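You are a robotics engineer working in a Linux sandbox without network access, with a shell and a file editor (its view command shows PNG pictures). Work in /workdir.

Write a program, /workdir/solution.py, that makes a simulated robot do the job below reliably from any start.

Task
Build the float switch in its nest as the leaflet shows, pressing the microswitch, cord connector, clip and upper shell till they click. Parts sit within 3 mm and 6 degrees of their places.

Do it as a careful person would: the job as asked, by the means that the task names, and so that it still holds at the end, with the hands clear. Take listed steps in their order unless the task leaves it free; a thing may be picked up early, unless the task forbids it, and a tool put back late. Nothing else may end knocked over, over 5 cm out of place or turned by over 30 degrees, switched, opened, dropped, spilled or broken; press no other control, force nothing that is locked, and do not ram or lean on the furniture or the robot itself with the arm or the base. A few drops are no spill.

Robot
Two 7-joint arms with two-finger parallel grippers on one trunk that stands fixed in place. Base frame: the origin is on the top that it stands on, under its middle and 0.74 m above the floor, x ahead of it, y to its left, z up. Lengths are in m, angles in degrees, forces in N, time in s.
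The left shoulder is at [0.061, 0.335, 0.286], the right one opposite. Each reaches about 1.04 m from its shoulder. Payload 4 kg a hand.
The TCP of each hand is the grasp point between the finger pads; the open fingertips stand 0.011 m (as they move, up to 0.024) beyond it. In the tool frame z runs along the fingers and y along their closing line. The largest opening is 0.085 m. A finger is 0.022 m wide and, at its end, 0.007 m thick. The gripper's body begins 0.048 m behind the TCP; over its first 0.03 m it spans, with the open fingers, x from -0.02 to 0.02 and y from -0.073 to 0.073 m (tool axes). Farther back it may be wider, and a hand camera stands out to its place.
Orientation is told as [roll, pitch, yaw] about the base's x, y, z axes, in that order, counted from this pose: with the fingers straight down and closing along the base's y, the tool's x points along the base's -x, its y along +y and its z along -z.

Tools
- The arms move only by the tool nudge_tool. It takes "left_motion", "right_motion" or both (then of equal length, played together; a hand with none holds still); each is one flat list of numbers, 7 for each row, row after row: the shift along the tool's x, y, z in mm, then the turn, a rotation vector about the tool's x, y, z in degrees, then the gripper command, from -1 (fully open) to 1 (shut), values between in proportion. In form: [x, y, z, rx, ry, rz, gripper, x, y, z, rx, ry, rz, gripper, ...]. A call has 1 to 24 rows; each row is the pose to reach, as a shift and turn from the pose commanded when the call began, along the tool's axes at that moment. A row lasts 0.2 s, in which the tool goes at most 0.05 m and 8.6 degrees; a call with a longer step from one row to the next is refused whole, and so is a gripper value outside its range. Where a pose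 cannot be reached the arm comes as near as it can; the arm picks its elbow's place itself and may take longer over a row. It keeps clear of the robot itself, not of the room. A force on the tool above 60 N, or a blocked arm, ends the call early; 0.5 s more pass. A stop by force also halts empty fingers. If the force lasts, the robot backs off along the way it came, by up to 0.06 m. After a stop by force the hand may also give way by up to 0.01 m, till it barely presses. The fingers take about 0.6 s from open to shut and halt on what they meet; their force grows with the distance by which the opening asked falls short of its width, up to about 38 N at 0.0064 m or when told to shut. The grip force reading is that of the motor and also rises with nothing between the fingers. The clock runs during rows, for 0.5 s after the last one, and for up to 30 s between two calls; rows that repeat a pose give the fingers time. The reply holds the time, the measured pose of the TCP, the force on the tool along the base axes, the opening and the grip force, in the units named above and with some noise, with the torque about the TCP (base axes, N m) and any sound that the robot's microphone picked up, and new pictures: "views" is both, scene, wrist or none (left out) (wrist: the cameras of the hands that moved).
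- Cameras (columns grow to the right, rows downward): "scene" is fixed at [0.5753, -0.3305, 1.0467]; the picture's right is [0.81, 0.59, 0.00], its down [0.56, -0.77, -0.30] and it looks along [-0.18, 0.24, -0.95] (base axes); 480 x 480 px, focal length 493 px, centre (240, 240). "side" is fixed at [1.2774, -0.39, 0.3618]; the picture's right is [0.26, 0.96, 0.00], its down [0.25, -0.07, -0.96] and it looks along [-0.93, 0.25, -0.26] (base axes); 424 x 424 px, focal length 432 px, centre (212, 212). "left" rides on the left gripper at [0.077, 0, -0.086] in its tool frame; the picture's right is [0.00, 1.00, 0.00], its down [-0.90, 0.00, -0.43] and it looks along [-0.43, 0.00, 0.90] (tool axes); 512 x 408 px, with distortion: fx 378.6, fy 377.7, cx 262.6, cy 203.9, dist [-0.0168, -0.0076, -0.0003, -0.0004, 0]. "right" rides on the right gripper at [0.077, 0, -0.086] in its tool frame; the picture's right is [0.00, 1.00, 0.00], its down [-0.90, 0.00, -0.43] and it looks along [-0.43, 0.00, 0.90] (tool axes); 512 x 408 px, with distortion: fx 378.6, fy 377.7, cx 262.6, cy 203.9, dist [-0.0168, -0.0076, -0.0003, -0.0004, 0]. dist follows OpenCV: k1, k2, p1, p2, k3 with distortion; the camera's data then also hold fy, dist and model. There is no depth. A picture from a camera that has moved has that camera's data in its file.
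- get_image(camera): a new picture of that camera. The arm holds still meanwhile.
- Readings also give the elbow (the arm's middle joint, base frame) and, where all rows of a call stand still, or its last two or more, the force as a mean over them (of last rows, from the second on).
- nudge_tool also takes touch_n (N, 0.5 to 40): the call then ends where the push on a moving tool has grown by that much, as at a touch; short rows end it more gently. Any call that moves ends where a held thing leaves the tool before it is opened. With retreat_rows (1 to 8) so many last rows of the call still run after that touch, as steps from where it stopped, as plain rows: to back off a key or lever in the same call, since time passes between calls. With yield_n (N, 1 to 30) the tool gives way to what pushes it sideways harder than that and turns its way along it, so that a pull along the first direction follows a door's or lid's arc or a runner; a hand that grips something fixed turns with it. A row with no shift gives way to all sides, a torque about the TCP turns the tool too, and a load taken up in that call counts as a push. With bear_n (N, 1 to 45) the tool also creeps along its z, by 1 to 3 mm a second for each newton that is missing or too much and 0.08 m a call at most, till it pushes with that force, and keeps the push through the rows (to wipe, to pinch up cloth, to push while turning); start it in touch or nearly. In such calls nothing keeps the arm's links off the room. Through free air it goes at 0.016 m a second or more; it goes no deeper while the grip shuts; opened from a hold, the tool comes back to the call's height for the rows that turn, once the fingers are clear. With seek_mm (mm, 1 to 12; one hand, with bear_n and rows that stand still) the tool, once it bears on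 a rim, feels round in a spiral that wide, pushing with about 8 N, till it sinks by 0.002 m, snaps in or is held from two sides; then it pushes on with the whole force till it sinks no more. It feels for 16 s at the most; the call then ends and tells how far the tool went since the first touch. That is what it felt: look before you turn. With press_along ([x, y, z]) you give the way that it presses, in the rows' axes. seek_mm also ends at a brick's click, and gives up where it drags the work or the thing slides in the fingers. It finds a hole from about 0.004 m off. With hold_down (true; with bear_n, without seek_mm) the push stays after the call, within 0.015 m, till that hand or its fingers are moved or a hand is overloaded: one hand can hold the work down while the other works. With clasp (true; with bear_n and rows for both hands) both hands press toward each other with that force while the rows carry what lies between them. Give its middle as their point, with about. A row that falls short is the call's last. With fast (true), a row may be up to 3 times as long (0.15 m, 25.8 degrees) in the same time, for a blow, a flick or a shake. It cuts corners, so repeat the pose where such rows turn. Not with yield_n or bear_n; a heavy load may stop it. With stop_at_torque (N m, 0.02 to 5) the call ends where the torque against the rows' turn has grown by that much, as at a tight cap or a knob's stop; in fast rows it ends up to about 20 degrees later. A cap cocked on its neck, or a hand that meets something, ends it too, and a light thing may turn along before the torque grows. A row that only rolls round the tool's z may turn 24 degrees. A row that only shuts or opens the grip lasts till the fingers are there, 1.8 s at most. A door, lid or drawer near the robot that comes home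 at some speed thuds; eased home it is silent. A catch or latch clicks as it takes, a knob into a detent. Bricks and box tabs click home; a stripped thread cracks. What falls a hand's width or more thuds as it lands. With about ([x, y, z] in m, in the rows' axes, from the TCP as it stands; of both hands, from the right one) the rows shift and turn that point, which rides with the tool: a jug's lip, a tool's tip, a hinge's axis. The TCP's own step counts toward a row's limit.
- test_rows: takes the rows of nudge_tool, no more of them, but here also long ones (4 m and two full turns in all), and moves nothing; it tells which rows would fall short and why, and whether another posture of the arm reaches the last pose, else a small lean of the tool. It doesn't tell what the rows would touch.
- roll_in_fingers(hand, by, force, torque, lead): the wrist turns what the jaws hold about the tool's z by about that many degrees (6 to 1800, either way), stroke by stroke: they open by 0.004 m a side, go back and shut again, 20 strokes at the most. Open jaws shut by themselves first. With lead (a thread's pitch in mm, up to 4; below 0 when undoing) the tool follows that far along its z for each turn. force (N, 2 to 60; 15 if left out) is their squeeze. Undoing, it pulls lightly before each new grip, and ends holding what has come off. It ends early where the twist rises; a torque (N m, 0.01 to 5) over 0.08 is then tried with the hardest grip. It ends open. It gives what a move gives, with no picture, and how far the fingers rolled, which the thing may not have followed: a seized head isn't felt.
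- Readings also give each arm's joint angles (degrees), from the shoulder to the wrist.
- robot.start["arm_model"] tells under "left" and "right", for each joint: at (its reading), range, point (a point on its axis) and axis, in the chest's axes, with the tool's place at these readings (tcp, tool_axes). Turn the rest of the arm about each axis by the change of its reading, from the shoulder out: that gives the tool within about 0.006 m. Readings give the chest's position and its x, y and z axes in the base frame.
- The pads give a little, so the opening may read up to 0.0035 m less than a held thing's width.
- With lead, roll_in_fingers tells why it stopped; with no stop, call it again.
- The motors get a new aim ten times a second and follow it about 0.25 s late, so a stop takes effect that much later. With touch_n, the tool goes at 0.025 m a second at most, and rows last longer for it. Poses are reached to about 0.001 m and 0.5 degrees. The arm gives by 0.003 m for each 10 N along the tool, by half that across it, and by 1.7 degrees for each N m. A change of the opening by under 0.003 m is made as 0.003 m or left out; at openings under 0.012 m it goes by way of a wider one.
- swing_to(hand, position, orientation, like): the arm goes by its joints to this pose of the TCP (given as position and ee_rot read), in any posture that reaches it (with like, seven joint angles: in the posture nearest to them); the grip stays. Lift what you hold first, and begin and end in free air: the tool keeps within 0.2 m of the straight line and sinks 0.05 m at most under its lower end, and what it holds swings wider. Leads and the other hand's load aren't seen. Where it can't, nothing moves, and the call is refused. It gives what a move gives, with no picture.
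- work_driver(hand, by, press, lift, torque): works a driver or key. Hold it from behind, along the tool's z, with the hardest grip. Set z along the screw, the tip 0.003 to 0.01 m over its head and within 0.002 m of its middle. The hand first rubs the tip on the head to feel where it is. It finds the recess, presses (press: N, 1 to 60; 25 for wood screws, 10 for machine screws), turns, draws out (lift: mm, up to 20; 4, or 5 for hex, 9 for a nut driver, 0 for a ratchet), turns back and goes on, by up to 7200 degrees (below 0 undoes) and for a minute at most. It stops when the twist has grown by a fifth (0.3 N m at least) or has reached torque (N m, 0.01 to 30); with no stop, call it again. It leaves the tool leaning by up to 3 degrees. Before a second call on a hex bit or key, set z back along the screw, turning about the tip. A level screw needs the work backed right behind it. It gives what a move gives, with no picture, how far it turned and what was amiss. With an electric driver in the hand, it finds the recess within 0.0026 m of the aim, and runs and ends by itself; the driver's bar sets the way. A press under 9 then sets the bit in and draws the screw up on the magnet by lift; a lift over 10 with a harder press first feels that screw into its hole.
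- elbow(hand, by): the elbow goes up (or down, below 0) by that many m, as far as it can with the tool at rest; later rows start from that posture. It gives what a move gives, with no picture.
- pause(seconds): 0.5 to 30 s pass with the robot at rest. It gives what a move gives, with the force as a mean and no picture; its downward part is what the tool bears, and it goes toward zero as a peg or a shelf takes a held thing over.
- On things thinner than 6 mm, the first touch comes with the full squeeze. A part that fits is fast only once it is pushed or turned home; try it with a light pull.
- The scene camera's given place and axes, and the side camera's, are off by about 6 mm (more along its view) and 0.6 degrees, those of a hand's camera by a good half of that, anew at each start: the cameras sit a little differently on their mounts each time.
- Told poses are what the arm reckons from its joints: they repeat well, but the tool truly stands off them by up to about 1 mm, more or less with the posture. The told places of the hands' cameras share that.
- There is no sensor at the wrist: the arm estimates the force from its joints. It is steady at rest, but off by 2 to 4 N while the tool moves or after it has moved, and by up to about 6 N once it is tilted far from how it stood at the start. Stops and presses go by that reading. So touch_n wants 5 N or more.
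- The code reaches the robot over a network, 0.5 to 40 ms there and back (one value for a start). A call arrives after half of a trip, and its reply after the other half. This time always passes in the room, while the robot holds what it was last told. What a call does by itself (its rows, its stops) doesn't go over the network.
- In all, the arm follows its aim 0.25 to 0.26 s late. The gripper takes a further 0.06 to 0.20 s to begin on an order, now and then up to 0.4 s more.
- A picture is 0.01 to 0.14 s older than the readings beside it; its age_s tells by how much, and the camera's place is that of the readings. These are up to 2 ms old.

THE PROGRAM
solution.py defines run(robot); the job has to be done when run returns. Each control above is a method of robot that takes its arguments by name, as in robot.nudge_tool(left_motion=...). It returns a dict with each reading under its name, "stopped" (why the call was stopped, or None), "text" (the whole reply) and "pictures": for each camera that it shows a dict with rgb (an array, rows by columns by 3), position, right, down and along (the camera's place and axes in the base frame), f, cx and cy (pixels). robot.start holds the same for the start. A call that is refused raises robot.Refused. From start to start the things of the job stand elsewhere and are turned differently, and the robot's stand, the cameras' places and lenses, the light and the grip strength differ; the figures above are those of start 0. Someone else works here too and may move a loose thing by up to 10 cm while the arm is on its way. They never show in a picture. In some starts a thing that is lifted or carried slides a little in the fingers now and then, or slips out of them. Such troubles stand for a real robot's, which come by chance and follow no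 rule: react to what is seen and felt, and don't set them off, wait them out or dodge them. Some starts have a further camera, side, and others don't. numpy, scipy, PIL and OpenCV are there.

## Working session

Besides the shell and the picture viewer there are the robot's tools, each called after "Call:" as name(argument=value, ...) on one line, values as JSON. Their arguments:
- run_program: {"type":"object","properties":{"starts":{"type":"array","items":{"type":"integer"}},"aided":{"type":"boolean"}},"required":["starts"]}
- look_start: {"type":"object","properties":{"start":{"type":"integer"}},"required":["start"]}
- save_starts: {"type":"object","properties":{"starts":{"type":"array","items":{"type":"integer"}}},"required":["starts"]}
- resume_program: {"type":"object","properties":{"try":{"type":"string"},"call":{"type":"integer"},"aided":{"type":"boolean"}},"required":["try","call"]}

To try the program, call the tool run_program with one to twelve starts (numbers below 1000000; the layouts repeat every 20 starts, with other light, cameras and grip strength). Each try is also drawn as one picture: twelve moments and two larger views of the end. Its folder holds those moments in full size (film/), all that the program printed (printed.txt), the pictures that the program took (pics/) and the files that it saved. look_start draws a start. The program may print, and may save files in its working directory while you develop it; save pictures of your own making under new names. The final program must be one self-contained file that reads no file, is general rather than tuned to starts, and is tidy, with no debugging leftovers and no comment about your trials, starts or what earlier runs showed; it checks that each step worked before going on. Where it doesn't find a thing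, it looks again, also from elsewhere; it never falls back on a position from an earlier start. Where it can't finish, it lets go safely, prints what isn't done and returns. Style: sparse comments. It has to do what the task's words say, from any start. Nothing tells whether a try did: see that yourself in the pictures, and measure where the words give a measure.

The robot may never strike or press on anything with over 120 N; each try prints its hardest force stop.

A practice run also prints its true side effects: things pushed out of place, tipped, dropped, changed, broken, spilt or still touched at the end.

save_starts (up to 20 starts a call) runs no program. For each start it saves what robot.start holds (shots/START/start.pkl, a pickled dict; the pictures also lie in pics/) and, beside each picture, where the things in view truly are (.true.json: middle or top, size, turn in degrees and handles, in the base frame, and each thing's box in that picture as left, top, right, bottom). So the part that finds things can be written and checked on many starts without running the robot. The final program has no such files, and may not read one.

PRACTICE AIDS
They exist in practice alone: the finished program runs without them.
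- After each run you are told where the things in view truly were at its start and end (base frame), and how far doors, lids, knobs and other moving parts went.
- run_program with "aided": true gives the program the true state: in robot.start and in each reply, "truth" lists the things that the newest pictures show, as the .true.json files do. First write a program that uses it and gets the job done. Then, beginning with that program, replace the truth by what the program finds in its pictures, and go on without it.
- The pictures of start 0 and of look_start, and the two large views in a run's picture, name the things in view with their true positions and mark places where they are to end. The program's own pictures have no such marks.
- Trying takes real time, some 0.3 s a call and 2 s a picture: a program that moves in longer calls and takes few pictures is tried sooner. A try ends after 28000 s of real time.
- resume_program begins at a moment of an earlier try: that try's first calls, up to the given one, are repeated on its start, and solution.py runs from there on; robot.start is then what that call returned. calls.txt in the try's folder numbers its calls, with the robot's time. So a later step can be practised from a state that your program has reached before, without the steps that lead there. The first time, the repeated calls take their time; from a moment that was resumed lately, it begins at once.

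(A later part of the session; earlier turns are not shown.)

```bash
cd /workdir; cat src/20_mesh.py src/30_view.py
```

```text
# ---------------------------------------------------------------- shapes (mm)

def loft(rings, closed=False):
    """Vertices and faces of a solid through rings of points that run anticlockwise."""
    rings = np.asarray(rings, float)
    m, n = rings.shape[:2]
    faces = [[k * n + i, k * n + (i + 1) % n, (k + 1) % m * n + (i + 1) % n, (k + 1) % m * n + i]
             for k in range(m if closed else m - 1) for i in range(n)]
    if not closed:
        faces += [list(range(n))[::-1], list(range((m - 1) * n, m * n))]
    return rings.reshape(-1, 3), faces


def level(outline, z):
    return np.c_[outline, np.full(len(outline), z)]


def oblong(x0, x1, y0, y1):
    return np.array([(x0, y0), (x1, y0), (x1, y1), (x0, y1)], float)


def box(x0, x1, y0, y1, z0, z1):
    outline = oblong(x0, x1, *sorted((y0, y1)))
    return loft([level(outline, z0), level(outline, z1)])


def circle(x, y, r, n=16):
    a = np.arange(n) * 2 * np.pi / n
    return np.c_[x + r * np.cos(a), y + r * np.sin(a)]


def rounded_box(x0, x1, y0, y1, z0, z1, r):
    a = np.radians(np.arange(4) * 30)
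    corners = oblong(x0 + r, x1 - r, y0 + r, y1 - r)

    def outline(s):
        return np.vstack([c + s * np.c_[np.cos(a + (k + 2) * np.pi / 2), np.sin(a + (k + 2) * np.pi / 2)]
                          for k, c in enumerate(corners)])
    return loft([level(outline(max(r * np.sin(t), 0.01)), z0 + r - r * np.cos(t)) for t in a]
                + [level(outline(max(r * np.cos(t), 0.01)), z1 - r + r * np.sin(t)) for t in a])


def egg(shape, grow=0.0, notch=0.0):
    """Outline round two circles, from the narrow end; with a notch it is left open there."""
    xa, ra, xb, rb = shape
    flank = math.acos((ra - rb) / (xb - xa))
    ra, rb = ra + grow, rb + grow
    small = np.linspace(math.asin(notch / rb) if notch else flank / 15, flank, 8)
    large = np.linspace(flank, 2 * np.pi - flank, 25)
    upper = np.c_[xb + rb * np.cos(small), rb * np.sin(small)]
    return np.vstack([upper, np.c_[xa + ra * np.cos(large), ra * np.sin(large)], upper[::-1] * [1, -1]])


def wall(shape, profile, notch=0.0):
    """A profile of (outward offset, height) swept along an egg."""
    rings = np.array([level(egg(shape, g, notch), z) for g, z in profile])
    return loft(rings.transpose(1, 0, 2)[:, ::-1], closed=not notch)


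class Model:
    """The faces and edges of some solids; no edge shows at the height of a seam between them."""

    def __init__(self, solids, seam=math.inf):
        vertices, triangles, edges, normals = [], [], [], []
        for v, faces in solids:
            first, sides = sum(map(len, vertices)), {}
            vertices.append(v * MM)
            for f in faces:
                normal = unit(np.cross(v[f], np.roll(v[f], -1, axis=0)).sum(0))
                triangles += [(first + f[0], first + a, first + b) for a, b in zip(f[1:], f[2:])]
                for a, b in zip(f, f[1:] + f[:1]):
                    sides.setdefault((first + min(a, b), first + max(a, b)), []).append(normal)
            edges += list(sides)
            normals += list(sides.values())
        self.vertices, self.triangles = np.vstack(vertices), np.array(triangles)
        shown = (self.vertices[np.array(edges), 2] != seam * MM).any(1)
        self.edges, self.normals = np.array(edges)[shown], np.array(normals)[shown]
        self.sharp = (self.normals[:, 0] * self.normals[:, 1]).sum(1) < 0.8
        self.low, self.high = self.vertices.min(0), self.vertices.max(0)
        self.middle = (self.low + self.high) / 2

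    def faces(self, T):
        return apply(T, self.vertices)[self.triangles]

    def lies(self):
        """The poses in which it can rest on a level top, with its middle over the origin."""
        planes = ConvexHull(self.vertices).equations
        normals, heights = planes[:, :3], -planes @ np.r_[self.middle, 1]
        overhang = (heights[:, None] * normals @ normals.T - heights).max(1)
        found = []
        for k in np.argsort(heights):
            if overhang[k] < 0.0003 and heights[k] < 0.025 and all(T[2, :3] @ normals[k] > -0.99 for T in found):
                side = unit(np.cross(normals[k], [1, 2, 3]))
                R = np.array([side, np.cross(side, normals[k]), -normals[k]])
                found.append(frame(R, heights[k] * UP - R @ self.middle))
        return found

    def outline(self, eye, spacing):
        """Points along the creases and outlines that face the eye, and their directions."""
        a, b = self.vertices[self.edges.T]
        front = np.einsum('eki,ei->ek', self.normals, eye - a) > 0
        live = np.flatnonzero((front[:, 0] != front[:, 1]) | (self.sharp & front.all(1)))
        seen = np.linalg.norm(np.cross(b - a, unit(eye - a))[live], axis=1)
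        counts = np.round(seen / spacing + 0.1).astype(int)
        index = np.repeat(live, counts)
        share = np.concatenate([(np.arange(n) + 0.5) / n for n in counts] + [[]])
        return a[index] + share[:, None] * (b - a)[index], unit(b - a)[index]


class MirrorBall(Model):
    """A polished ball shows its outline and, more clearly, the horizon that it mirrors."""

    def __init__(self, radius):
        self.radius = radius * MM
        super().__init__([loft([level(circle(0, 0, radius * math.sin(a), 12), radius * (1 - math.cos(a)))
                                for a in np.linspace(0.1, np.pi - 0.1, 9)])])

    def outline(self, eye, spacing):
        sight = unit(eye - self.middle)
        side = unit(np.cross(sight, [0.1, 1, 0]))
        ring = circle(0, 0, 1, max(12, int(5 * self.radius / spacing)))
        curves = [ring @ [side, np.cross(sight, side)], unit(sight + level(ring, -0.03))]
        along = [unit(np.roll(c, -1, axis=0) - np.roll(c, 1, axis=0)) for c in curves]
        return self.middle + self.radius * np.vstack(curves), np.vstack(along)


def hidden(eye, pts, faces, slack=0.0004):
    """Which points have a face between them and the eye."""
    a, b, c = (faces - eye).transpose(1, 0, 2)
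    normal = np.cross(b - a, c - a)
    offset = (normal * a).sum(1)
    near = offset < 0
    a, b, c, normal, offset = (x[near] for x in (a, b, c, normal, offset))
    reach = np.linalg.norm(pts - eye, axis=1)
    rays = (pts - eye) / reach[:, None]
    inside = (rays @ np.cross(a, b).T < 0) & (rays @ np.cross(b, c).T < 0) & (rays @ np.cross(c, a).T < 0)
    return (inside & ((rays @ normal.T) * (reach - slack)[:, None] < offset)).any(1)

# ---------------------------------------------------------------- pictures

FLAT = (4, 4, 0.5, 0.1, 0.1, 8)
CHANCE = 0.2


def log_colour(rgb):
    r, g, b = np.moveaxis(np.log(rgb + 8), -1, 0)
    return np.stack([(r + g + b) / 3, r - g, b - g], axis=-1).astype(np.float32)


def bench_colour(colours):
    """The bench is the greenest large surface in a picture."""
    if len(colours) < 50:
        return np.zeros(3, np.float32)
    grey = colours[:, 1] + colours[:, 2]
    bench = np.median(colours[grey <= np.percentile(grey, 50)], axis=0)
    off = np.linalg.norm(colours[:, 1:] - bench[1:], axis=1)
    return np.median(colours[off <= max(0.05, off.min())], axis=0)


class View:
    """A picture with its camera; a hand camera's pose follows its arm's calibration."""

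    def __init__(self, picture, arm=None):
        axes = np.array([picture['right'], picture['down'], picture['along']], float).T
        self.told = frame(Rotation.from_matrix(axes).as_matrix(), picture['position'])
        self.arm, self.body = arm, None
        self.f = np.array([picture['f'], picture.get('fy', picture['f'])], float)
        self.c = np.array([picture['cx'], picture['cy']], float) - (0 if arm else 0.5)
        self.dist = np.array(picture.get('dist', np.zeros(5)), float)
        self.rgb = np.asarray(picture['rgb'])[..., :3].astype(np.float32)
        self.size = np.array(self.rgb.shape[1::-1])
        light = self.rgb.mean(2)
        r, g, b = self.rgb.transpose(2, 0, 1) / (light + 25)
        tint = cv2.GaussianBlur(np.dstack([r - g, (r + g) / 2 - b]), (0, 0), 0.9)
        shade = cv2.GaussianBlur(2 * np.sqrt((light + 25) / 130), (0, 0), 0.6)
        self.features = np.dstack([shade, 1.3 * tint[..., 0], 0.9 * tint[..., 1]])
        self.tool = self.told @ inv(CAMERA)
        self.fingers = finger_model(arm.width).faces(self.tool) if arm else np.zeros((0, 3, 3))

    @property
    def pose(self):
        return self.told @ self.arm.mount if self.arm else self.told

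    def oriented(self):
        """Saturated contrast across eight directions, spread by a pixel or two."""
        gx, gy = (cv2.Sobel(self.features, cv2.CV_32F, *d) / 8 for d in ((1, 0), (0, 1)))
        c = np.array([np.linalg.norm(gx * math.cos(a) + gy * math.sin(a), axis=2) for a in np.arange(8) * np.pi / 8])
        c = np.maximum(c - 0.5 * np.roll(c, 4, axis=0), 0)
        return np.array([cv2.GaussianBlur(cv2.dilate(m, np.ones((3, 3))), (0, 0), 0.8) for m in c / (c + 0.04)])

    def pixels(self, cam):
        x, y = (cam[..., :2] / np.maximum(cam[..., 2:], 0.01)).T
        k1, k2, p1, p2, k3 = self.dist
        r2 = np.minimum(x * x + y * y, 1.5)
        s = 1 + r2 * (k1 + r2 * (k2 + r2 * k3))
        bent = np.array([x * s + 2 * p1 * x * y + p2 * (r2 + 2 * x * x), y * s + p1 * (r2 + 2 * y * y) + 2 * p2 * x * y])
        return bent.T * self.f + self.c

    def project(self, pts):
        return self.pixels(apply(inv(self.pose), pts))

    def ground(self, uv, z=0.0):
        """Where the rays through pixels meet a level plane."""
        K = np.array([[self.f[0], 0, self.c[0]], [0, self.f[1], self.c[1]], [0, 0, 1]])
        xy = cv2.undistortPoints(np.array(uv, float).reshape(-1, 1, 2), K, self.dist)[:, 0]
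        T = self.pose
        rays = np.c_[xy, np.ones(len(xy))] @ T[:3, :3].T
        return (T[:3, 3] + rays * ((z - T[2, 3]) / np.minimum(rays[:, 2:], -0.01))).reshape(*np.shape(uv)[:-1], 3)

    def inside(self, uv, margin=0):
        return np.all((uv >= margin) & (uv <= self.size - 1 - margin), axis=-1)

    def covered(self, spheres=(), faces=()):
        """A mask of the pixels behind the fingers, some spheres and some triangles."""
        mask = np.zeros(self.size[::-1], np.uint8)
        for *centre, radius in spheres:
            x, y, z = apply(inv(self.pose), centre)
            if z > radius and math.hypot(x, y) < 1.2 * z:
                uv = self.project([centre])[0]
                cv2.circle(mask, (int(uv[0]), int(uv[1])), int(self.f[0] * radius * math.hypot(x, y, z) / z ** 2), 1, -1)
        triangles = np.vstack([self.fingers, *faces])
        cam = apply(inv(self.pose), triangles.reshape(-1, 3))
        uv = np.clip(self.pixels(cam), -3000, 3000).reshape(-1, 3, 2)
        for corners in uv[(cam[:, 2].reshape(-1, 3) > 0.01).all(1)]:
            cv2.fillConvexPoly(mask, np.round(corners).astype(np.int32), 1)
        return cv2.dilate(mask, np.ones((3, 3))).astype(np.float32)

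    def sample(self, image, uv):
        flat = uv.reshape(-1, uv.shape[-2], 2).astype(np.float32)
        out = cv2.remap(image, flat[..., 0], flat[..., 1], cv2.INTER_LINEAR, borderMode=cv2.BORDER_REPLICATE)
        return out.reshape(uv.shape[:-1] + image.shape[2:])


class Edges:
    """A model's visible edge points in one view, with the picture's contrast across each."""
    STEP = 0.5

    def __init__(self, view, model, T, reach, others=(), spacing=3.5):
        self.view, self.reach = view, reach
        eye = view.pose[:3, 3]
        local_eye = apply(inv(T), eye)
        self.scale = np.linalg.norm(local_eye - model.middle) / view.f[0]
        local, along = model.outline(local_eye, spacing * self.scale)
        pts = apply(T, local)
        uv = view.project(pts)
        tangent = unit(view.project(apply(T, local + 1e-4 * along)) - uv)
        normal = tangent[:, ::-1] * [1, -1]
        keep = view.inside(uv, 4) & ~hidden(eye, pts, model.faces(T))
        cover = np.vstack([view.fingers, *others])
        if len(cover) and keep.any():
            across = normal @ view.pose[:3, :2].T * 2.5 * self.scale
            lifted = pts + unit(eye - pts) * 0.001
            keep &= ~(hidden(eye, lifted + across, cover) | hidden(eye, lifted - across, cover))
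        self.local, self.uv, self.normal, tangent = local[keep], uv[keep], normal[keep], tangent[keep]
        self.offsets = np.arange(-reach - 1, reach + 1.01, self.STEP)
        self.contrast = np.zeros((len(self.uv), len(self.offsets)))
        if reach and len(self.uv):
            spots = self.uv[:, None] + self.offsets[None, :, None] * self.normal[:, None]
            profile = np.mean([view.sample(view.features, spots + k * tangent[:, None])
                               for k in (-1.5, -0.5, 0.5, 1.5)], axis=0)
            self.contrast[:, 1:-1] = np.linalg.norm(profile[:, 2:] - profile[:, :-2], axis=2)

    def cells(self):
        """The direction, row and column of each point in the view's oriented contrast."""
        u, v = np.round(self.uv).astype(int).T
        return np.round(np.arctan2(self.normal[:, 1], self.normal[:, 0]) * 8 / np.pi).astype(int) % 8, v, u

    def moved(self, T):
        """How far each point lies along its normal at another pose, in pixels."""
        return ((self.view.project(apply(T, self.local)) - self.uv) * self.normal).sum(1)

    def match(self, spread):
        """The offset of the likeliest contrast peak for each point, and its weight."""
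        c = self.contrast
        peak = np.zeros(c.shape, bool)
        peak[:, 2:-2] = (c[:, 2:-2] >= c[:, 1:-3]) & (c[:, 2:-2] > c[:, 3:-1])
        merit = peak * c / (c + 0.1) * np.exp(-0.5 * (self.offsets / spread) ** 2)
        k = np.clip(merit.argmax(1), 1, c.shape[1] - 2)
        i = np.arange(len(c))
        a, b, e = c[i, k - 1], c[i, k], c[i, k + 1]
        fine = np.clip(0.5 * (a - e) / np.minimum(a - 2 * b + e, -1e-6), -0.5, 0.5)
        return self.offsets[k] + fine * self.STEP, (merit[i, k] > 0) * b ** 2 / (b ** 2 + 0.04 ** 2)


def fit(views, model, T, sigma, anchor=None, others=(), spreads=(3, 2, 1.3, 1, 0.8)):
    """The pose near T that lays a model's edges on the pictures' edges, and the share of them found.

    sigma is how far T may be off (mm and degrees) along and about the anchor's axes.
    """
    anchor = T if anchor is None else anchor
    scale = np.r_[np.multiply(sigma[:3], MM), np.radians(sigma[3:])]
    x, found = np.zeros(6), [0.0]

    def at(x):
        return anchor @ twist(x * scale) @ inv(anchor) @ T

    for spread in spreads:
        H, b, found = np.eye(6), -x, []
        for view in views:
            edges = Edges(view, model, at(x), int(2 * spread + 2), others)
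            if len(edges.uv) > 5:
                d, w = edges.match(spread)
                found += list(w * np.exp(-0.5 * (d / 0.7) ** 2))
                w = w / (1 + (d / (0.6 * spread)) ** 2) ** 2
                J = np.array([edges.moved(at(x + 0.01 * u)) for u in np.eye(6)]) / 0.01
                H, b = H + (J * w) @ J.T, b + J @ (w * d)
        x = x + np.linalg.solve(H, b)
    return at(x), float(np.sum(found) / max(len(found), 25))


def matches(view, model, poses, reach, others=(), level=True):
    """Slides each pose over the picture by up to reach (m), level or square to the view; its best score and place."""
    eye = view.pose[:3, 3]
    r = int(np.clip(reach * view.f[0] / np.linalg.norm(eye - poses[0][:3, 3]), 2, 70))
    windows = np.lib.stride_tricks.sliding_window_view(
        np.pad(view.oriented, ((0, 0), (r, r), (r, r))), (2 * r + 1, 2 * r + 1), axis=(1, 2))
    for T in poses:
        edges = Edges(view, model, T, 0, others, spacing=3 + np.ptp(model.vertices) / 0.04)
        if len(edges.uv) < 8:
            yield -math.inf, T
            continue
        score = (windows[edges.cells()].sum(0) - CHANCE * len(edges.uv)) / math.sqrt(len(edges.uv))
        best = np.array(np.unravel_index(score.argmax(), score.shape))[::-1] - r
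        middle = apply(T, model.middle)
        if level:
            by = view.ground(view.project(middle[None]) + best, middle[2])[0] - middle
        else:
            by = view.pose[:3, :2] @ (best / view.f) * ((middle - eye) @ view.pose[:3, 2])
        yield float(score.max()), shift(*by) @ T


def ranked(hits):
    return sorted(hits, key=lambda hit: -hit[0])


def search(*arguments, **options):
    """The pose that matches best."""
    return ranked(matches(*arguments, **options))[0][1]


def refine(view, model, T, reach, sigma, others=(), yaws=(0,)):
    """A short search about a pose, then a fit with sigma along the base's axes."""
    T = search(view, model, [shift(*T[:3, 3]) @ turn(z=a) @ frame(T[:3, :3]) for a in yaws], reach, others)
    return fit([view], model, T, sigma, shift(*T[:3, 3]), others)


def best_of(results):
    return max(results, key=lambda result: result[1])


def sift(view, part, bench, known):
    """The view with only the edges that lie near a part's colour and belong to no known model."""
    colour = part.round | (part.mismatch(log_colour(cv2.GaussianBlur(view.rgb, (0, 0), 1)) - bench) < 25)
    taken = np.zeros(view.oriented.shape, bool)
    for model, T in known:
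        taken[Edges(view, model, T, 0, spacing=1).cells()] = True
    sifted = copy.copy(view)
    sifted.oriented = (view.oriented * ndimage.maximum_filter(colour, 7)
                       * ~ndimage.maximum_filter(taken, (3, 5, 5), mode='wrap'))
    return sifted


def stereo(views, model, poses, reach):
    """Each pose moved to where two views agree on it, with its score."""
    eyes = np.array([view.pose[:3, 3] for view in views])
    for (first, A), (second, B) in zip(*(matches(view, model, poses, reach, level=False) for view in views)):
        rays = unit([apply(A, model.middle), apply(B, model.middle)] - eyes)
        a, b = eyes + np.linalg.lstsq(rays.T * [1, -1], eyes[1] - eyes[0], rcond=None)[0][:, None] * rays
        yield first + second - max(0, np.linalg.norm(a - b) / MM - 2) / 2, shift(*(a + b) / 2 - apply(A, model.middle)) @ A


def tumble(views, part, middle):
    """Poses of a part with its middle near a point, turned anyhow, that two views agree on; the best first."""
    model, rng = part.model, np.random.default_rng(0)
    turns = [T[:3, :3] for T in part.lies()] + list(Rotation.random(1500 * part.small, rng).as_matrix())
    hits = ranked(stereo(views, model, [frame(R, middle - R @ model.middle) for R in turns], 0.016))
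    for spread in np.radians([] if part.round else [9, 6, 3]):
        parents = part.distinct(hits, 12, 15)
        poses = [T @ shift(*model.middle) @ twist(np.r_[0, 0, 0, rng.normal(0, spread, 3)]) @ shift(*-model.middle)
                 for T in parents for _ in range(25)]
        hits = ranked(stereo(views, model, parents + poses, 0.005))
    return part.distinct(hits, 6, 15)


def agreement(views, model, T, others):
    """How much some views speak for a pose, and the share of its edges that they show, allowing for the cameras' errors."""
    counts = [len(Edges(view, model, T, 0, others).uv) for view in views]
    shares = [fit([view], model, T, (1, 1, 0.2, 0.1, 0.1, 0.1), shift(*T[:3, 3]), others)[1] for view in views]
    return np.subtract(shares, CHANCE / 2) @ np.sqrt(counts), np.mean(shares)


def surface_colour(view, model, T, others):
    """The mean colour of a picture where a model would show."""
    faces, eye = model.faces(T), view.pose[:3, 3]
    pts = np.einsum('kc,fcx->kfx', 0.2 + 0.4 * np.eye(3), faces).reshape(-1, 3)
    areas = np.tile(np.cross(faces[:, 1] - faces[:, 0], faces[:, 2] - faces[:, 0]), (3, 1))
    uv = view.project(pts)
    weights = np.maximum((areas * (eye - pts)).sum(1), 0) * view.inside(uv) * ~hidden(eye, pts, np.vstack([view.fingers, *others]))
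    return weights @ log_colour(view.sample(view.rgb, uv)) / (weights.sum() + 1e-15)


def print_shows(view, T):
    """Above zero if the top of a microswitch in some pose shows its white print, below if it is plain."""
    if unit(view.pose[:3, 3] - T[:3, 3]) @ T[:3, 2] < 0.25:
        return 0
    light = [view.sample(view.rgb, view.project(apply(T, np.array(list(itertools.product(range(-6, -1), ys, [10.3]))) * MM))).mean()
             for ys in (range(-4, 5), (-10, -9, -8, 8, 9, 10))]
    return math.log((light[0] + 8) / (light[1] + 8)) - 0.12
```

```bash
cd /workdir; cat src/35_chart.py src/40_arm.py
```

```text
class Chart:
    """A picture laid flat on the bench, as brightness, redness and blueness relative to the bench's own."""
    CELL = 0.002

    def __init__(self, view, spheres, faces=()):
        corners = view.ground(oblong(0, view.size[0], 0, view.size[1]))[:, :2]
        self.origin = np.clip(corners.min(0), (-0.25, -0.9), (1.0, 0.6))
        far = np.clip(corners.max(0), self.origin + 0.05, (1.1, 0.7))
        x, y = np.meshgrid(*(np.arange(a, b, self.CELL) for a, b in zip(self.origin, far)))
        pts = np.dstack([x, y, np.full(x.shape, 0.009)])
        uv = view.project(pts.reshape(-1, 3)).reshape(*x.shape, 2)
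        self.known = view.inside(uv, 2) & (view.sample(view.covered(spheres, faces), uv) == 0)
        coarse = self.CELL * view.f[0] / max(view.pose[2, 3], 0.05)
        rgb = cv2.GaussianBlur(view.rgb, (0, 0), 0.45 * coarse) if coarse > 1.5 else view.rgb
        colour = log_colour(view.sample(rgb, uv))
        bench = bench_colour(colour[self.known])
        plain = self.known & (np.linalg.norm((colour - bench) * [0.08, 1, 1], axis=2) < 0.05)
        self.colour = colour - bench - self.mean(colour - bench, plain, 0.018, 0.02)
        self.odd = np.clip(np.linalg.norm(self.colour * [0.25, 1, 1], axis=2) / 0.05 - 1, 0, 1)
        self.pts, self.bench = pts, bench

    def mean(self, image, where, size, floor=1e-3):
        w = where.astype(np.float32)
        total, weight = (cv2.GaussianBlur(m, (0, 0), size / self.CELL) for m in (image * w[..., None], w))
        return total / (weight + floor)[..., None]

    def band(self, image, inner, outer):
        """The mean of an image over a ring round each cell, and how much of that ring is in sight."""
        n = int(outer / self.CELL) + 1
        r = np.hypot(*np.mgrid[-n:n + 1, -n:n + 1]) * self.CELL
        kernel = ((r >= inner) & (r <= outer)).astype(np.float32)
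        w = self.known.astype(np.float32)[..., None]
        sums = cv2.filter2D(np.dstack([np.atleast_3d(image) * w, w]), -1, kernel / kernel.sum(),
                            borderType=cv2.BORDER_CONSTANT)
        return sums[..., :-1] / (sums[..., -1:] + 1e-3), sums[..., -1]

    def mismatch(self, part, spot):
        """How far the colour at a spot is from a part's."""
        near = self.known & (np.linalg.norm(self.pts[..., :2] - spot[:2], axis=2) < part.core)
        return float(part.mismatch(self.colour[near].mean(0))) if near.any() else math.inf

    def spots(self, part):
        """Places that look like a part, as (misfit, position), the likeliest first."""
        core, seen = self.band(self.colour, 0, part.core)
        around, seen_around = self.band(self.odd, part.radius + 0.004, part.radius + 0.01)
        misfit = part.mismatch(core) + (4 * around[..., 0]) ** 2 + 6 * (1 - seen) + 2 * (1 - seen_around)
        misfit = cv2.GaussianBlur(np.where(seen > 0.3, misfit, 50).astype(np.float32), (0, 0), 0.6)
        lowest = (misfit == ndimage.minimum_filter(misfit, int(2 * part.radius / self.CELL) + 7)) & (misfit < 16)
        found = []
        for row, column in zip(*np.nonzero(lowest)):
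            n = int(part.radius / self.CELL)
            near = np.s_[max(row - n, 0):row + n + 1, max(column - n, 0):column + n + 1]
            w = np.exp((misfit[row, column] - misfit[near]) / 3)
            found.append((float(misfit[row, column]), np.tensordot(w, self.pts[near]) / w.sum() * [1, 1, 0]))
        return sorted(found, key=lambda spot: spot[0])

    def pattern(self, image, patches, yaws, allowed=lambda pts, yaw: True):
        """Where weighted polygons (mm) best match an image that runs from -1 to 1: a pose and a score."""
        image = cv2.blur((image * self.known).astype(np.float32), (2, 2))[::2, ::2]
        pts, cell = self.pts[::2, ::2], 2 * self.CELL / MM
        n = int(max(np.linalg.norm(p, axis=1).max() for p, _ in patches) / cell) + 1
        best = (np.eye(4), -1.0)
        for yaw in yaws:
            kernel = np.zeros((4 * (2 * n + 1),) * 2, np.float32)
            for polygon, weight in patches:
                corners = 4 * (polygon @ turn(z=yaw)[:2, :2].T / cell + n) + 1.5
                cv2.fillPoly(kernel, [np.round(corners).astype(np.int32)], weight)
            kernel = cv2.resize(kernel, (2 * n + 1,) * 2, interpolation=cv2.INTER_AREA)
            score = cv2.filter2D(image, -1, kernel / np.abs(kernel).sum(), borderType=cv2.BORDER_CONSTANT)
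            score = score * allowed(pts, yaw)
            if score.max() > best[1]:
                x, y, _ = pts.reshape(-1, 3)[score.argmax()]
                best = (shift(x, y) @ turn(z=yaw), float(score.max()))
        return best

    def nest(self):
        bright = np.clip(self.colour[..., 0] / 0.12 - 1.2, -1, 1)
        patches = [(oblong(-92, 102, -62, 62), -1), (oblong(-80, 90, -50, 50), 1), (egg(SHELL, 7), -2), (egg(SHELL), 0)]
        T, _ = self.pattern(bright, patches, range(0, 360, 8))
        return self.pattern(bright, patches, heading(T) + np.r_[-6:7:2, 174:187:2])

    def leaflet(self, nest):
        """The middle of the leaflet's foot, with +y toward its back."""
        light, red, blue = np.moveaxis(self.colour, 2, 0)
        paper = np.clip(np.minimum(light / 0.12 - 1.2, (0.055 - blue) / 0.02), -1, 1)
        patches = [(oblong(-230, 230, -25, 15), -1), (oblong(-210, 210, 0, 15), 1.7)]

        def faces_nest(pts, yaw):
            across, depth = np.moveaxis((pts - nest[:3, 3]) @ turn(z=yaw)[:3, :2], 2, 0)
            return (0.06 < depth) & (depth < 0.45) & (np.abs(across) < 0.35)

        T, _ = self.pattern(paper, patches, range(0, 360, 4), faces_nest)
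        return self.pattern(paper, patches, heading(T) + np.arange(-3, 4), faces_nest)


# ---------------------------------------------------------------- arms

def hand_spheres(opening):
    """Spheres (x, y, z, radius in the tool frame) that cover the gripper and its cameras."""
    half = opening / 2
    rows = [(0, 0, -0.125, 0.045), (0, 0, -0.08, 0.043), (0.077, 0, -0.092, 0.028), (0.05, 0, -0.12, 0.025),
            (0.05, 0.025, -0.165, 0.032), (0.05, -0.025, -0.165, 0.032), (-0.05, 0, -0.11, 0.028)]
    for s in (-1, 1):
        rows += [(0, s * (half + 0.005), 0.005, 0.013), (0, s * (half + 0.012), -0.02, 0.017),
                 (0, s * (half * 0.5 + 0.033), -0.055, 0.022)]
    return np.array(rows)


HAND_POINTS = np.vstack([sphere[:3] + sphere[3] * unit(np.array(list(itertools.product((-1, 0, 1), repeat=3))))
                         for sphere in hand_spheres(0)[:7]])
MAST = np.array([(0, 0, 0.03, 0.06), (0.055, 0, 0.09, 0.04), (-0.08, 0, 0.1, 0.05), (-0.1, 0, 0.72, 0.11)]
                + [(-0.005 - 0.2 * z, 0, z, 0.035) for z in np.arange(0.1, 0.7, 0.04)])


def gap(a, b):
    """Least distance between two sets of spheres."""
    return (np.linalg.norm(a[:, None, :3] - b[None, :, :3], axis=2) - a[:, None, 3] - b[None, :, 3]).min()


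class Chain:
    """Kinematics of one arm in the base frame."""

    def __init__(self, start, side):
        m = start['arm_model'][side]
        chest = frame(np.array(start['chest axes'], float).T, start['chest position'])
        self.mirror = 1 if side == 'right' else -1
        self.at = np.array(m['at'], float)
        self.low, self.high = np.array(m['range'], float).T
        self.point = apply(chest, m['point'])
        self.axis = unit(np.array(m['axis'], float) @ chest[:3, :3].T)
        self.tool = chest @ frame(Rotation.from_matrix(np.array(m['tool_axes']).T).as_matrix(), m['tcp'])
        self.K = np.array([np.cross(np.eye(3), a) for a in self.axis])
        self.K2 = self.K @ self.K
        self.foot = self.point[0, :2]

    def forward(self, q):
        a = np.radians(q - self.at)[:, None, None]
        steps = np.eye(3) + np.sin(a) * self.K + (1 - np.cos(a)) * self.K2
        R, t = np.eye(3), np.zeros(3)
        pts, axes = np.empty((7, 3)), np.empty((7, 3))
        for i in range(7):
            pts[i], axes[i] = R @ self.point[i] + t, R @ self.axis[i]
            R = R @ steps[i]
            t = pts[i] - R @ self.point[i]
        return frame(R, t) @ self.tool, pts, axes

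    def solve(self, T, swivel=0.0, seed=None):
        """Elbow-up joint angles for a tool pose, with the third joint at swivel; None if out of reach."""
        wrist = T[:3, 3] - 0.3095 * T[:3, 2]
        out = wrist - [*self.foot, self.point[1, 2]]
        span = np.linalg.norm(out)
        if not 0.247 < span < 0.728:
            return None
        if seed is None:
            j1 = self.mirror * math.degrees(math.atan2(out[1], out[0]))
            j4 = 180 - math.degrees(math.acos((0.2758 - span ** 2) / 0.2645))
            j2 = math.degrees(math.acos(out[2] / span) - math.acos((0.0783 + span ** 2) / (0.8416 * span)))
            j7 = wrap(self.mirror * heading(T) - j1)
            seed = [j1, j2, 0, j4, 0, 180 - j2 - j4, j7]
        q = np.array(seed, float)
        free = np.arange(7) != 2
        for _ in range(60):
            q[2] += np.clip(swivel - q[2], -10, 10)
            now, pts, axes = self.forward(q)
            e = np.r_[T[:3, 3] - now[:3, 3], 0.3 * np.radians(rotvec(T @ inv(now)))]
            if np.linalg.norm(e) < 1e-4 and q[2] == swivel:
                q[6] = wrap(q[6])
                return q if self.within(q) else None
            J = np.vstack([np.cross(axes, now[:3, 3] - pts).T, 0.3 * axes.T])[:, free]
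            dq = J.T @ np.linalg.solve(J @ J.T + 2e-5 * np.eye(6), e)
            q[free] += np.degrees(dq * min(1, 0.3 / np.abs(dq).max()))
        return None

    def within(self, q):
        margin = np.array([5, 5, 5, 1, 5, 3, 8])
        return bool(np.all(q > self.low + margin) and np.all(q < self.high - margin))

    def spheres(self, q, opening=0.085):
        """Spheres over the base, the links and the hand, and the tool's pose."""
        T, pts, _ = self.forward(q)
        base = np.array([(*self.foot, z, 0.055) for z in np.arange(0.03, 0.32, 0.045)])
        links = [np.c_[np.linspace(pts[a], pts[b], n)[1:], np.full(n - 1, r)]
                 for a, b, n, r in ((1, 3, 9, 0.058), (3, 5, 8, 0.053), (5, 6, 5, 0.046))]
        hand = hand_spheres(opening)
        hand[:, :3] = apply(T, hand[:, :3])
        return base, np.vstack(links), hand, T


class Arm:
    """One arm: its readings, its camera, straight moves of the tool and planned swings."""

    def __init__(self, cell, side):
        self.cell, self.side = cell, side
        self.chain = Chain(cell.robot.start, side)
        self.command, self.load = -1.0, None
        self.mount, self.calibrated = np.eye(4), False
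        self.offsets = [np.zeros(3)]
        self.view(cell.robot.start['pictures'][side])
        self.offsets.pop(0)
        self.aim = self.pose

    def read(self, key):
        return np.array(self.cell.last[f'{self.side}_{key}'], float)

    @property
    def offset(self):
        """The told TCP stands a little off the told camera, which agrees better with the pictures."""
        return np.mean(self.offsets, axis=0)

    @property
    def pose(self):
        return shift(*self.read('position') - self.offset) @ turn(*self.read('ee_rot')) @ DOWN

    @property
    def joints(self):
        return self.read('joint angles')

    @property
    def width(self):
        return float(self.read('width'))

    @property
    def other(self):
        return next(a for a in self.cell.arms if a is not self)

    def view(self, picture):
        view = View(picture, self)
        self.offsets.append(self.read('position') - view.tool[:3, 3])
        return view

    def look(self):
        return self.view(self.cell.robot.get_image(camera=self.side)['pictures'][self.side])

    def calibrate(self):
        """Finds how the camera sits on the hand from its pictures of the finger pads."""
        found = []
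        for width in (0.07, 0.055, 0.04, 0.025, 0.06, 0.045, 0.03):
            self.open(width)
            view, pads = self.look(), pad_model(self.width)
            view.fingers = view.fingers[:0]
            T = search(view, pads, [view.tool @ shift(z=z * MM) for z in range(-12, 13, 4)], 0.014, level=False)
            T, share = fit([view], pads, T, (5, 5, 5, 0.35, 0.35, 0.35), view.tool, spreads=(4, 3, 2, 1.3, 1, 0.8, 0.8))
            mount = inv(CAMERA) @ inv(T) @ view.pose
            note('mount', self.side, mount[:3, 3] / MM, rotvec(mount), share)  # dbg
            if share > 0.45:
                found.append(np.r_[mount[:3, 3], np.radians(rotvec(mount))])
            if len(found) == 4:
                self.mount, self.calibrated = twist(np.median(found, axis=0)), True
                return
        raise Trouble(f'the {self.side} camera does not show its fingers')

    def check(self):
        stopped = self.cell.last['stopped']
        halted = stopped and 'as was asked' not in stopped
        if halted:
            self.aim = self.pose
        if self.load and self.width < max(self.load.width - 0.005, 0.002):
            part, self.load = self.load.part, None
            part.lose(apply(self.pose, (0, 0, 0.02)))
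            raise Trouble(f'the {part.name} slipped out of the fingers')
        if halted:
            raise Trouble(stopped)

    def arrive(self):
        """In free air the commanded pose, which rows count from, is near the measured one."""
        off = inv(self.aim) @ self.pose
        if np.linalg.norm(off[:3, 3]) > 0.0018 or np.linalg.norm(rotvec(off)) > 0.9:
            note('NOTE resync', pose_text(off))  # dbg
            self.aim = self.pose

    def rows(self, poses, **options):
        """Plays poses of the tool; tells whether it ran to the end rather than stopping at a touch."""
        steps = [inv(self.aim) @ T for T in poses]
        flat = [float(v) for D in steps for v in (*D[:3, 3] / MM, *rotvec(D), self.command)]
        stopped = self.cell.call('nudge_tool', **{f'{self.side}_motion': flat}, **options)['stopped']
        passed = [self.aim] + self.through(poses, 0.0001) if stopped else poses[-1:]
        here = self.pose[:3, 3]
        self.aim = min(passed, key=lambda T: np.linalg.norm(T[:3, 3] - here))
        self.check()
        return not stopped

    def through(self, poses, pace):
        """Poses at most a pace apart that lead from the commanded one through some others."""
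        steps = []
        for a, b in zip([self.aim, *poses], poses):
            D = inv(a) @ b
            v = np.r_[D[:3, 3], np.radians(rotvec(D))]
            n = max(1, math.ceil(np.linalg.norm(v[:3]) / pace), math.ceil(np.linalg.norm(v[3:]) / 0.1))
            steps += [a @ twist(v * i / n) for i in range(1, n + 1)]
        return steps

    def play(self, poses, pace, **options):
        steps = self.through(poses, pace) + [poses[-1]]
        return all(self.rows(steps[i:i + 24], **options) for i in range(0, len(steps), 24))

    def rise(self, by, pace=0.02):
        self.play([shift(z=by) @ self.aim], pace)
        self.arrive()

    def rise_clear(self):
        """Takes the fingers and what they hold above everything on the bench."""
        pts = [finger_points(self.width)] + ([apply(self.load.pose, self.load.part.model.vertices)] if self.load else [])
        short = self.cell.headroom() - apply(self.pose, np.vstack(pts))[:, 2].min()
        if short > 0.004:
            self.rise(short)

    def approach(self, T):
        """Goes to a pose through what should be free air."""
        if not self.play([T], 0.005, touch_n=9):
            raise Trouble(f'the {self.side} hand met something on its way')
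        self.arrive()

    def feel(self, *poses):
        """Goes slowly through some poses and stops at a touch; tells whether it got to the end."""
        return self.play(poses, 0.001, touch_n=7)

    def open(self, width):
        self.command, self.load = float(np.clip(1 - width / 0.0425, -1, 1)), None
        self.rows([self.aim] * 2)

    def clearance(self, q, opening=0.085, others=None):
        """Least distance of the arm in a posture from the room, the mast and the other arm."""
        base, links, hand, _ = self.chain.spheres(q, opening)
        body = np.vstack([links, hand])
        others = self.other.joints if others is None else others
        fixed = np.vstack([MAST, *self.other.chain.spheres(others)[:3]])
        return min(gap(body, fixed), gap(hand, base), self.cell.room_gap(body))

    def path_clear(self, a, b, floor, opening, need):
        n = max(2, int(np.abs(b - a)[:6].max() / 3), int(abs(b[6] - a[6]) / 12))
        for q in np.linspace(a, b, n + 1)[1:]:
            if self.chain.forward(q)[0][2, 3] < floor or self.clearance(q, opening) < need:
                return False
        return True

    def level_path(self, a, b):
        """Postures between two others that keep the tool's height as on a straight line."""
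        za, zb = (self.chain.forward(q)[0][2, 3] for q in (a, b))
        mid = (a + b) / 2
        T = self.chain.forward(mid)[0]
        sag = T[2, 3] - (za + zb) / 2
        if abs(sag) < 0.006 + 0.15 * abs(za - zb) or max(abs(a[2]), abs(b[2])) > 50:
            return [b]
        q = self.chain.solve(shift(z=-sag) @ T, mid[2], mid)
        return [b] if q is None else self.level_path(a, q) + self.level_path(q, b)

    def route(self, goal, opening):
        start = self.joints
        ends = [self.chain.forward(q)[0] for q in (start, goal)]
        floor = min(T[2, 3] for T in ends) - 0.012
        need = min(0.012, self.clearance(start, opening) - 0.003, self.clearance(goal, opening) - 0.003)

        def through(vias):
            path = [start]
            for q in [*vias, goal]:
                path += self.level_path(path[-1], q)
            ok = all(self.path_clear(a, b, floor, opening, need) for a, b in zip(path, path[1:]))
            return path[1:] if ok else None

        path = through([])
        if path:
            return path
        rng = np.random.default_rng(0)
        for trial in range(400):
            spread = 0.04 + trial * 0.0008
            vias = []
            for share in ([rng.uniform(0.2, 0.8)] if trial % 3 == 0 else [rng.uniform(0, 0.3), rng.uniform(0.7, 1)]):
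                q = start + share * (goal - start)
                p = self.chain.forward(q)[0][:3, 3] + rng.normal(size=3) * spread * [1, 1, 0]
                p[2] = max(p[2], floor + 0.012) + max(0, rng.normal() * (spread - 0.06))
                via = self.chain.solve(shift(*p) @ DOWN @ turn(z=180), float(np.clip(q[2], -40, 40)))
                if via is None:
                    via = self.chain.solve(shift(*p) @ DOWN @ turn(z=90), float(np.clip(q[2], -40, 40)))
                if via is not None:
                    via[6] = (start[6] if share < 0.3 else goal[6]) if len(vias) or share < 0.3 else q[6]
                    vias.append(via)
            if vias and all(self.clearance(q, opening) > need for q in vias):
                path = through(vias)
                if path:
                    return path
        raise Trouble(f'no free way for the {self.side} arm')

    def swing(self, q, splits=2):
        """Goes to a posture by the joints; where that is refused, in two halves."""
        T = self.chain.forward(q)[0]
        rpy = Rotation.from_matrix((T @ DOWN)[:3, :3]).as_euler('xyz', degrees=True)
        try:
            self.cell.call('swing_to', hand=self.side, position=(T[:3, 3] + self.offset).tolist(),
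                           orientation=rpy.tolist(), like=q.tolist())
        except self.cell.robot.Refused:
            if not splits:
                raise
            self.swing((self.joints + q) / 2, splits - 1)
            return self.swing(q, splits - 1)
        self.aim = T
        self.arrive()
        self.check()

    def posture(self, poses, opening=0.085, need=0.008, others=None):
        """Joint angles for the first pose, with an elbow that suits all of the poses, and a cost."""
        cost = None
        for swivel in (0, 20, -20, 40, -40):
            qs = []
            for T in poses:
                q = self.chain.solve(T, swivel, qs[-1] if qs else None)
                if q is None or (qs and abs(q[6] - qs[-1][6]) > 90):
                    break
                qs.append(q)
            else:
                room = min(self.clearance(q, opening, others) for q in qs)
                if room > need:
                    return qs[0], abs(swivel) / 40 + max(0, 0.04 - room) / 0.02
                cost = math.inf
        return None, cost

    def rests(self):
        """Folded postures that hold the hand high."""
        turns = (30, 60, 5) if self.side == 'left' else (-55, -20, 10)
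        return [np.array([j1, -6, 0, 66, 0, 108, np.clip(self.joints[6], -150, 150)]) for j1 in turns]

    def go(self, goal):
        if np.abs(goal - self.joints).max() > 1.5:
            self.rise_clear()
            for q in self.route(goal, max(self.width, 0.03)):
                self.swing(q)

    def park(self):
        if self.pose[2, 3] < 0.5:
            self.go(next((q for q in self.rests() if self.clearance(q) > 0.02), self.rests()[0]))
```

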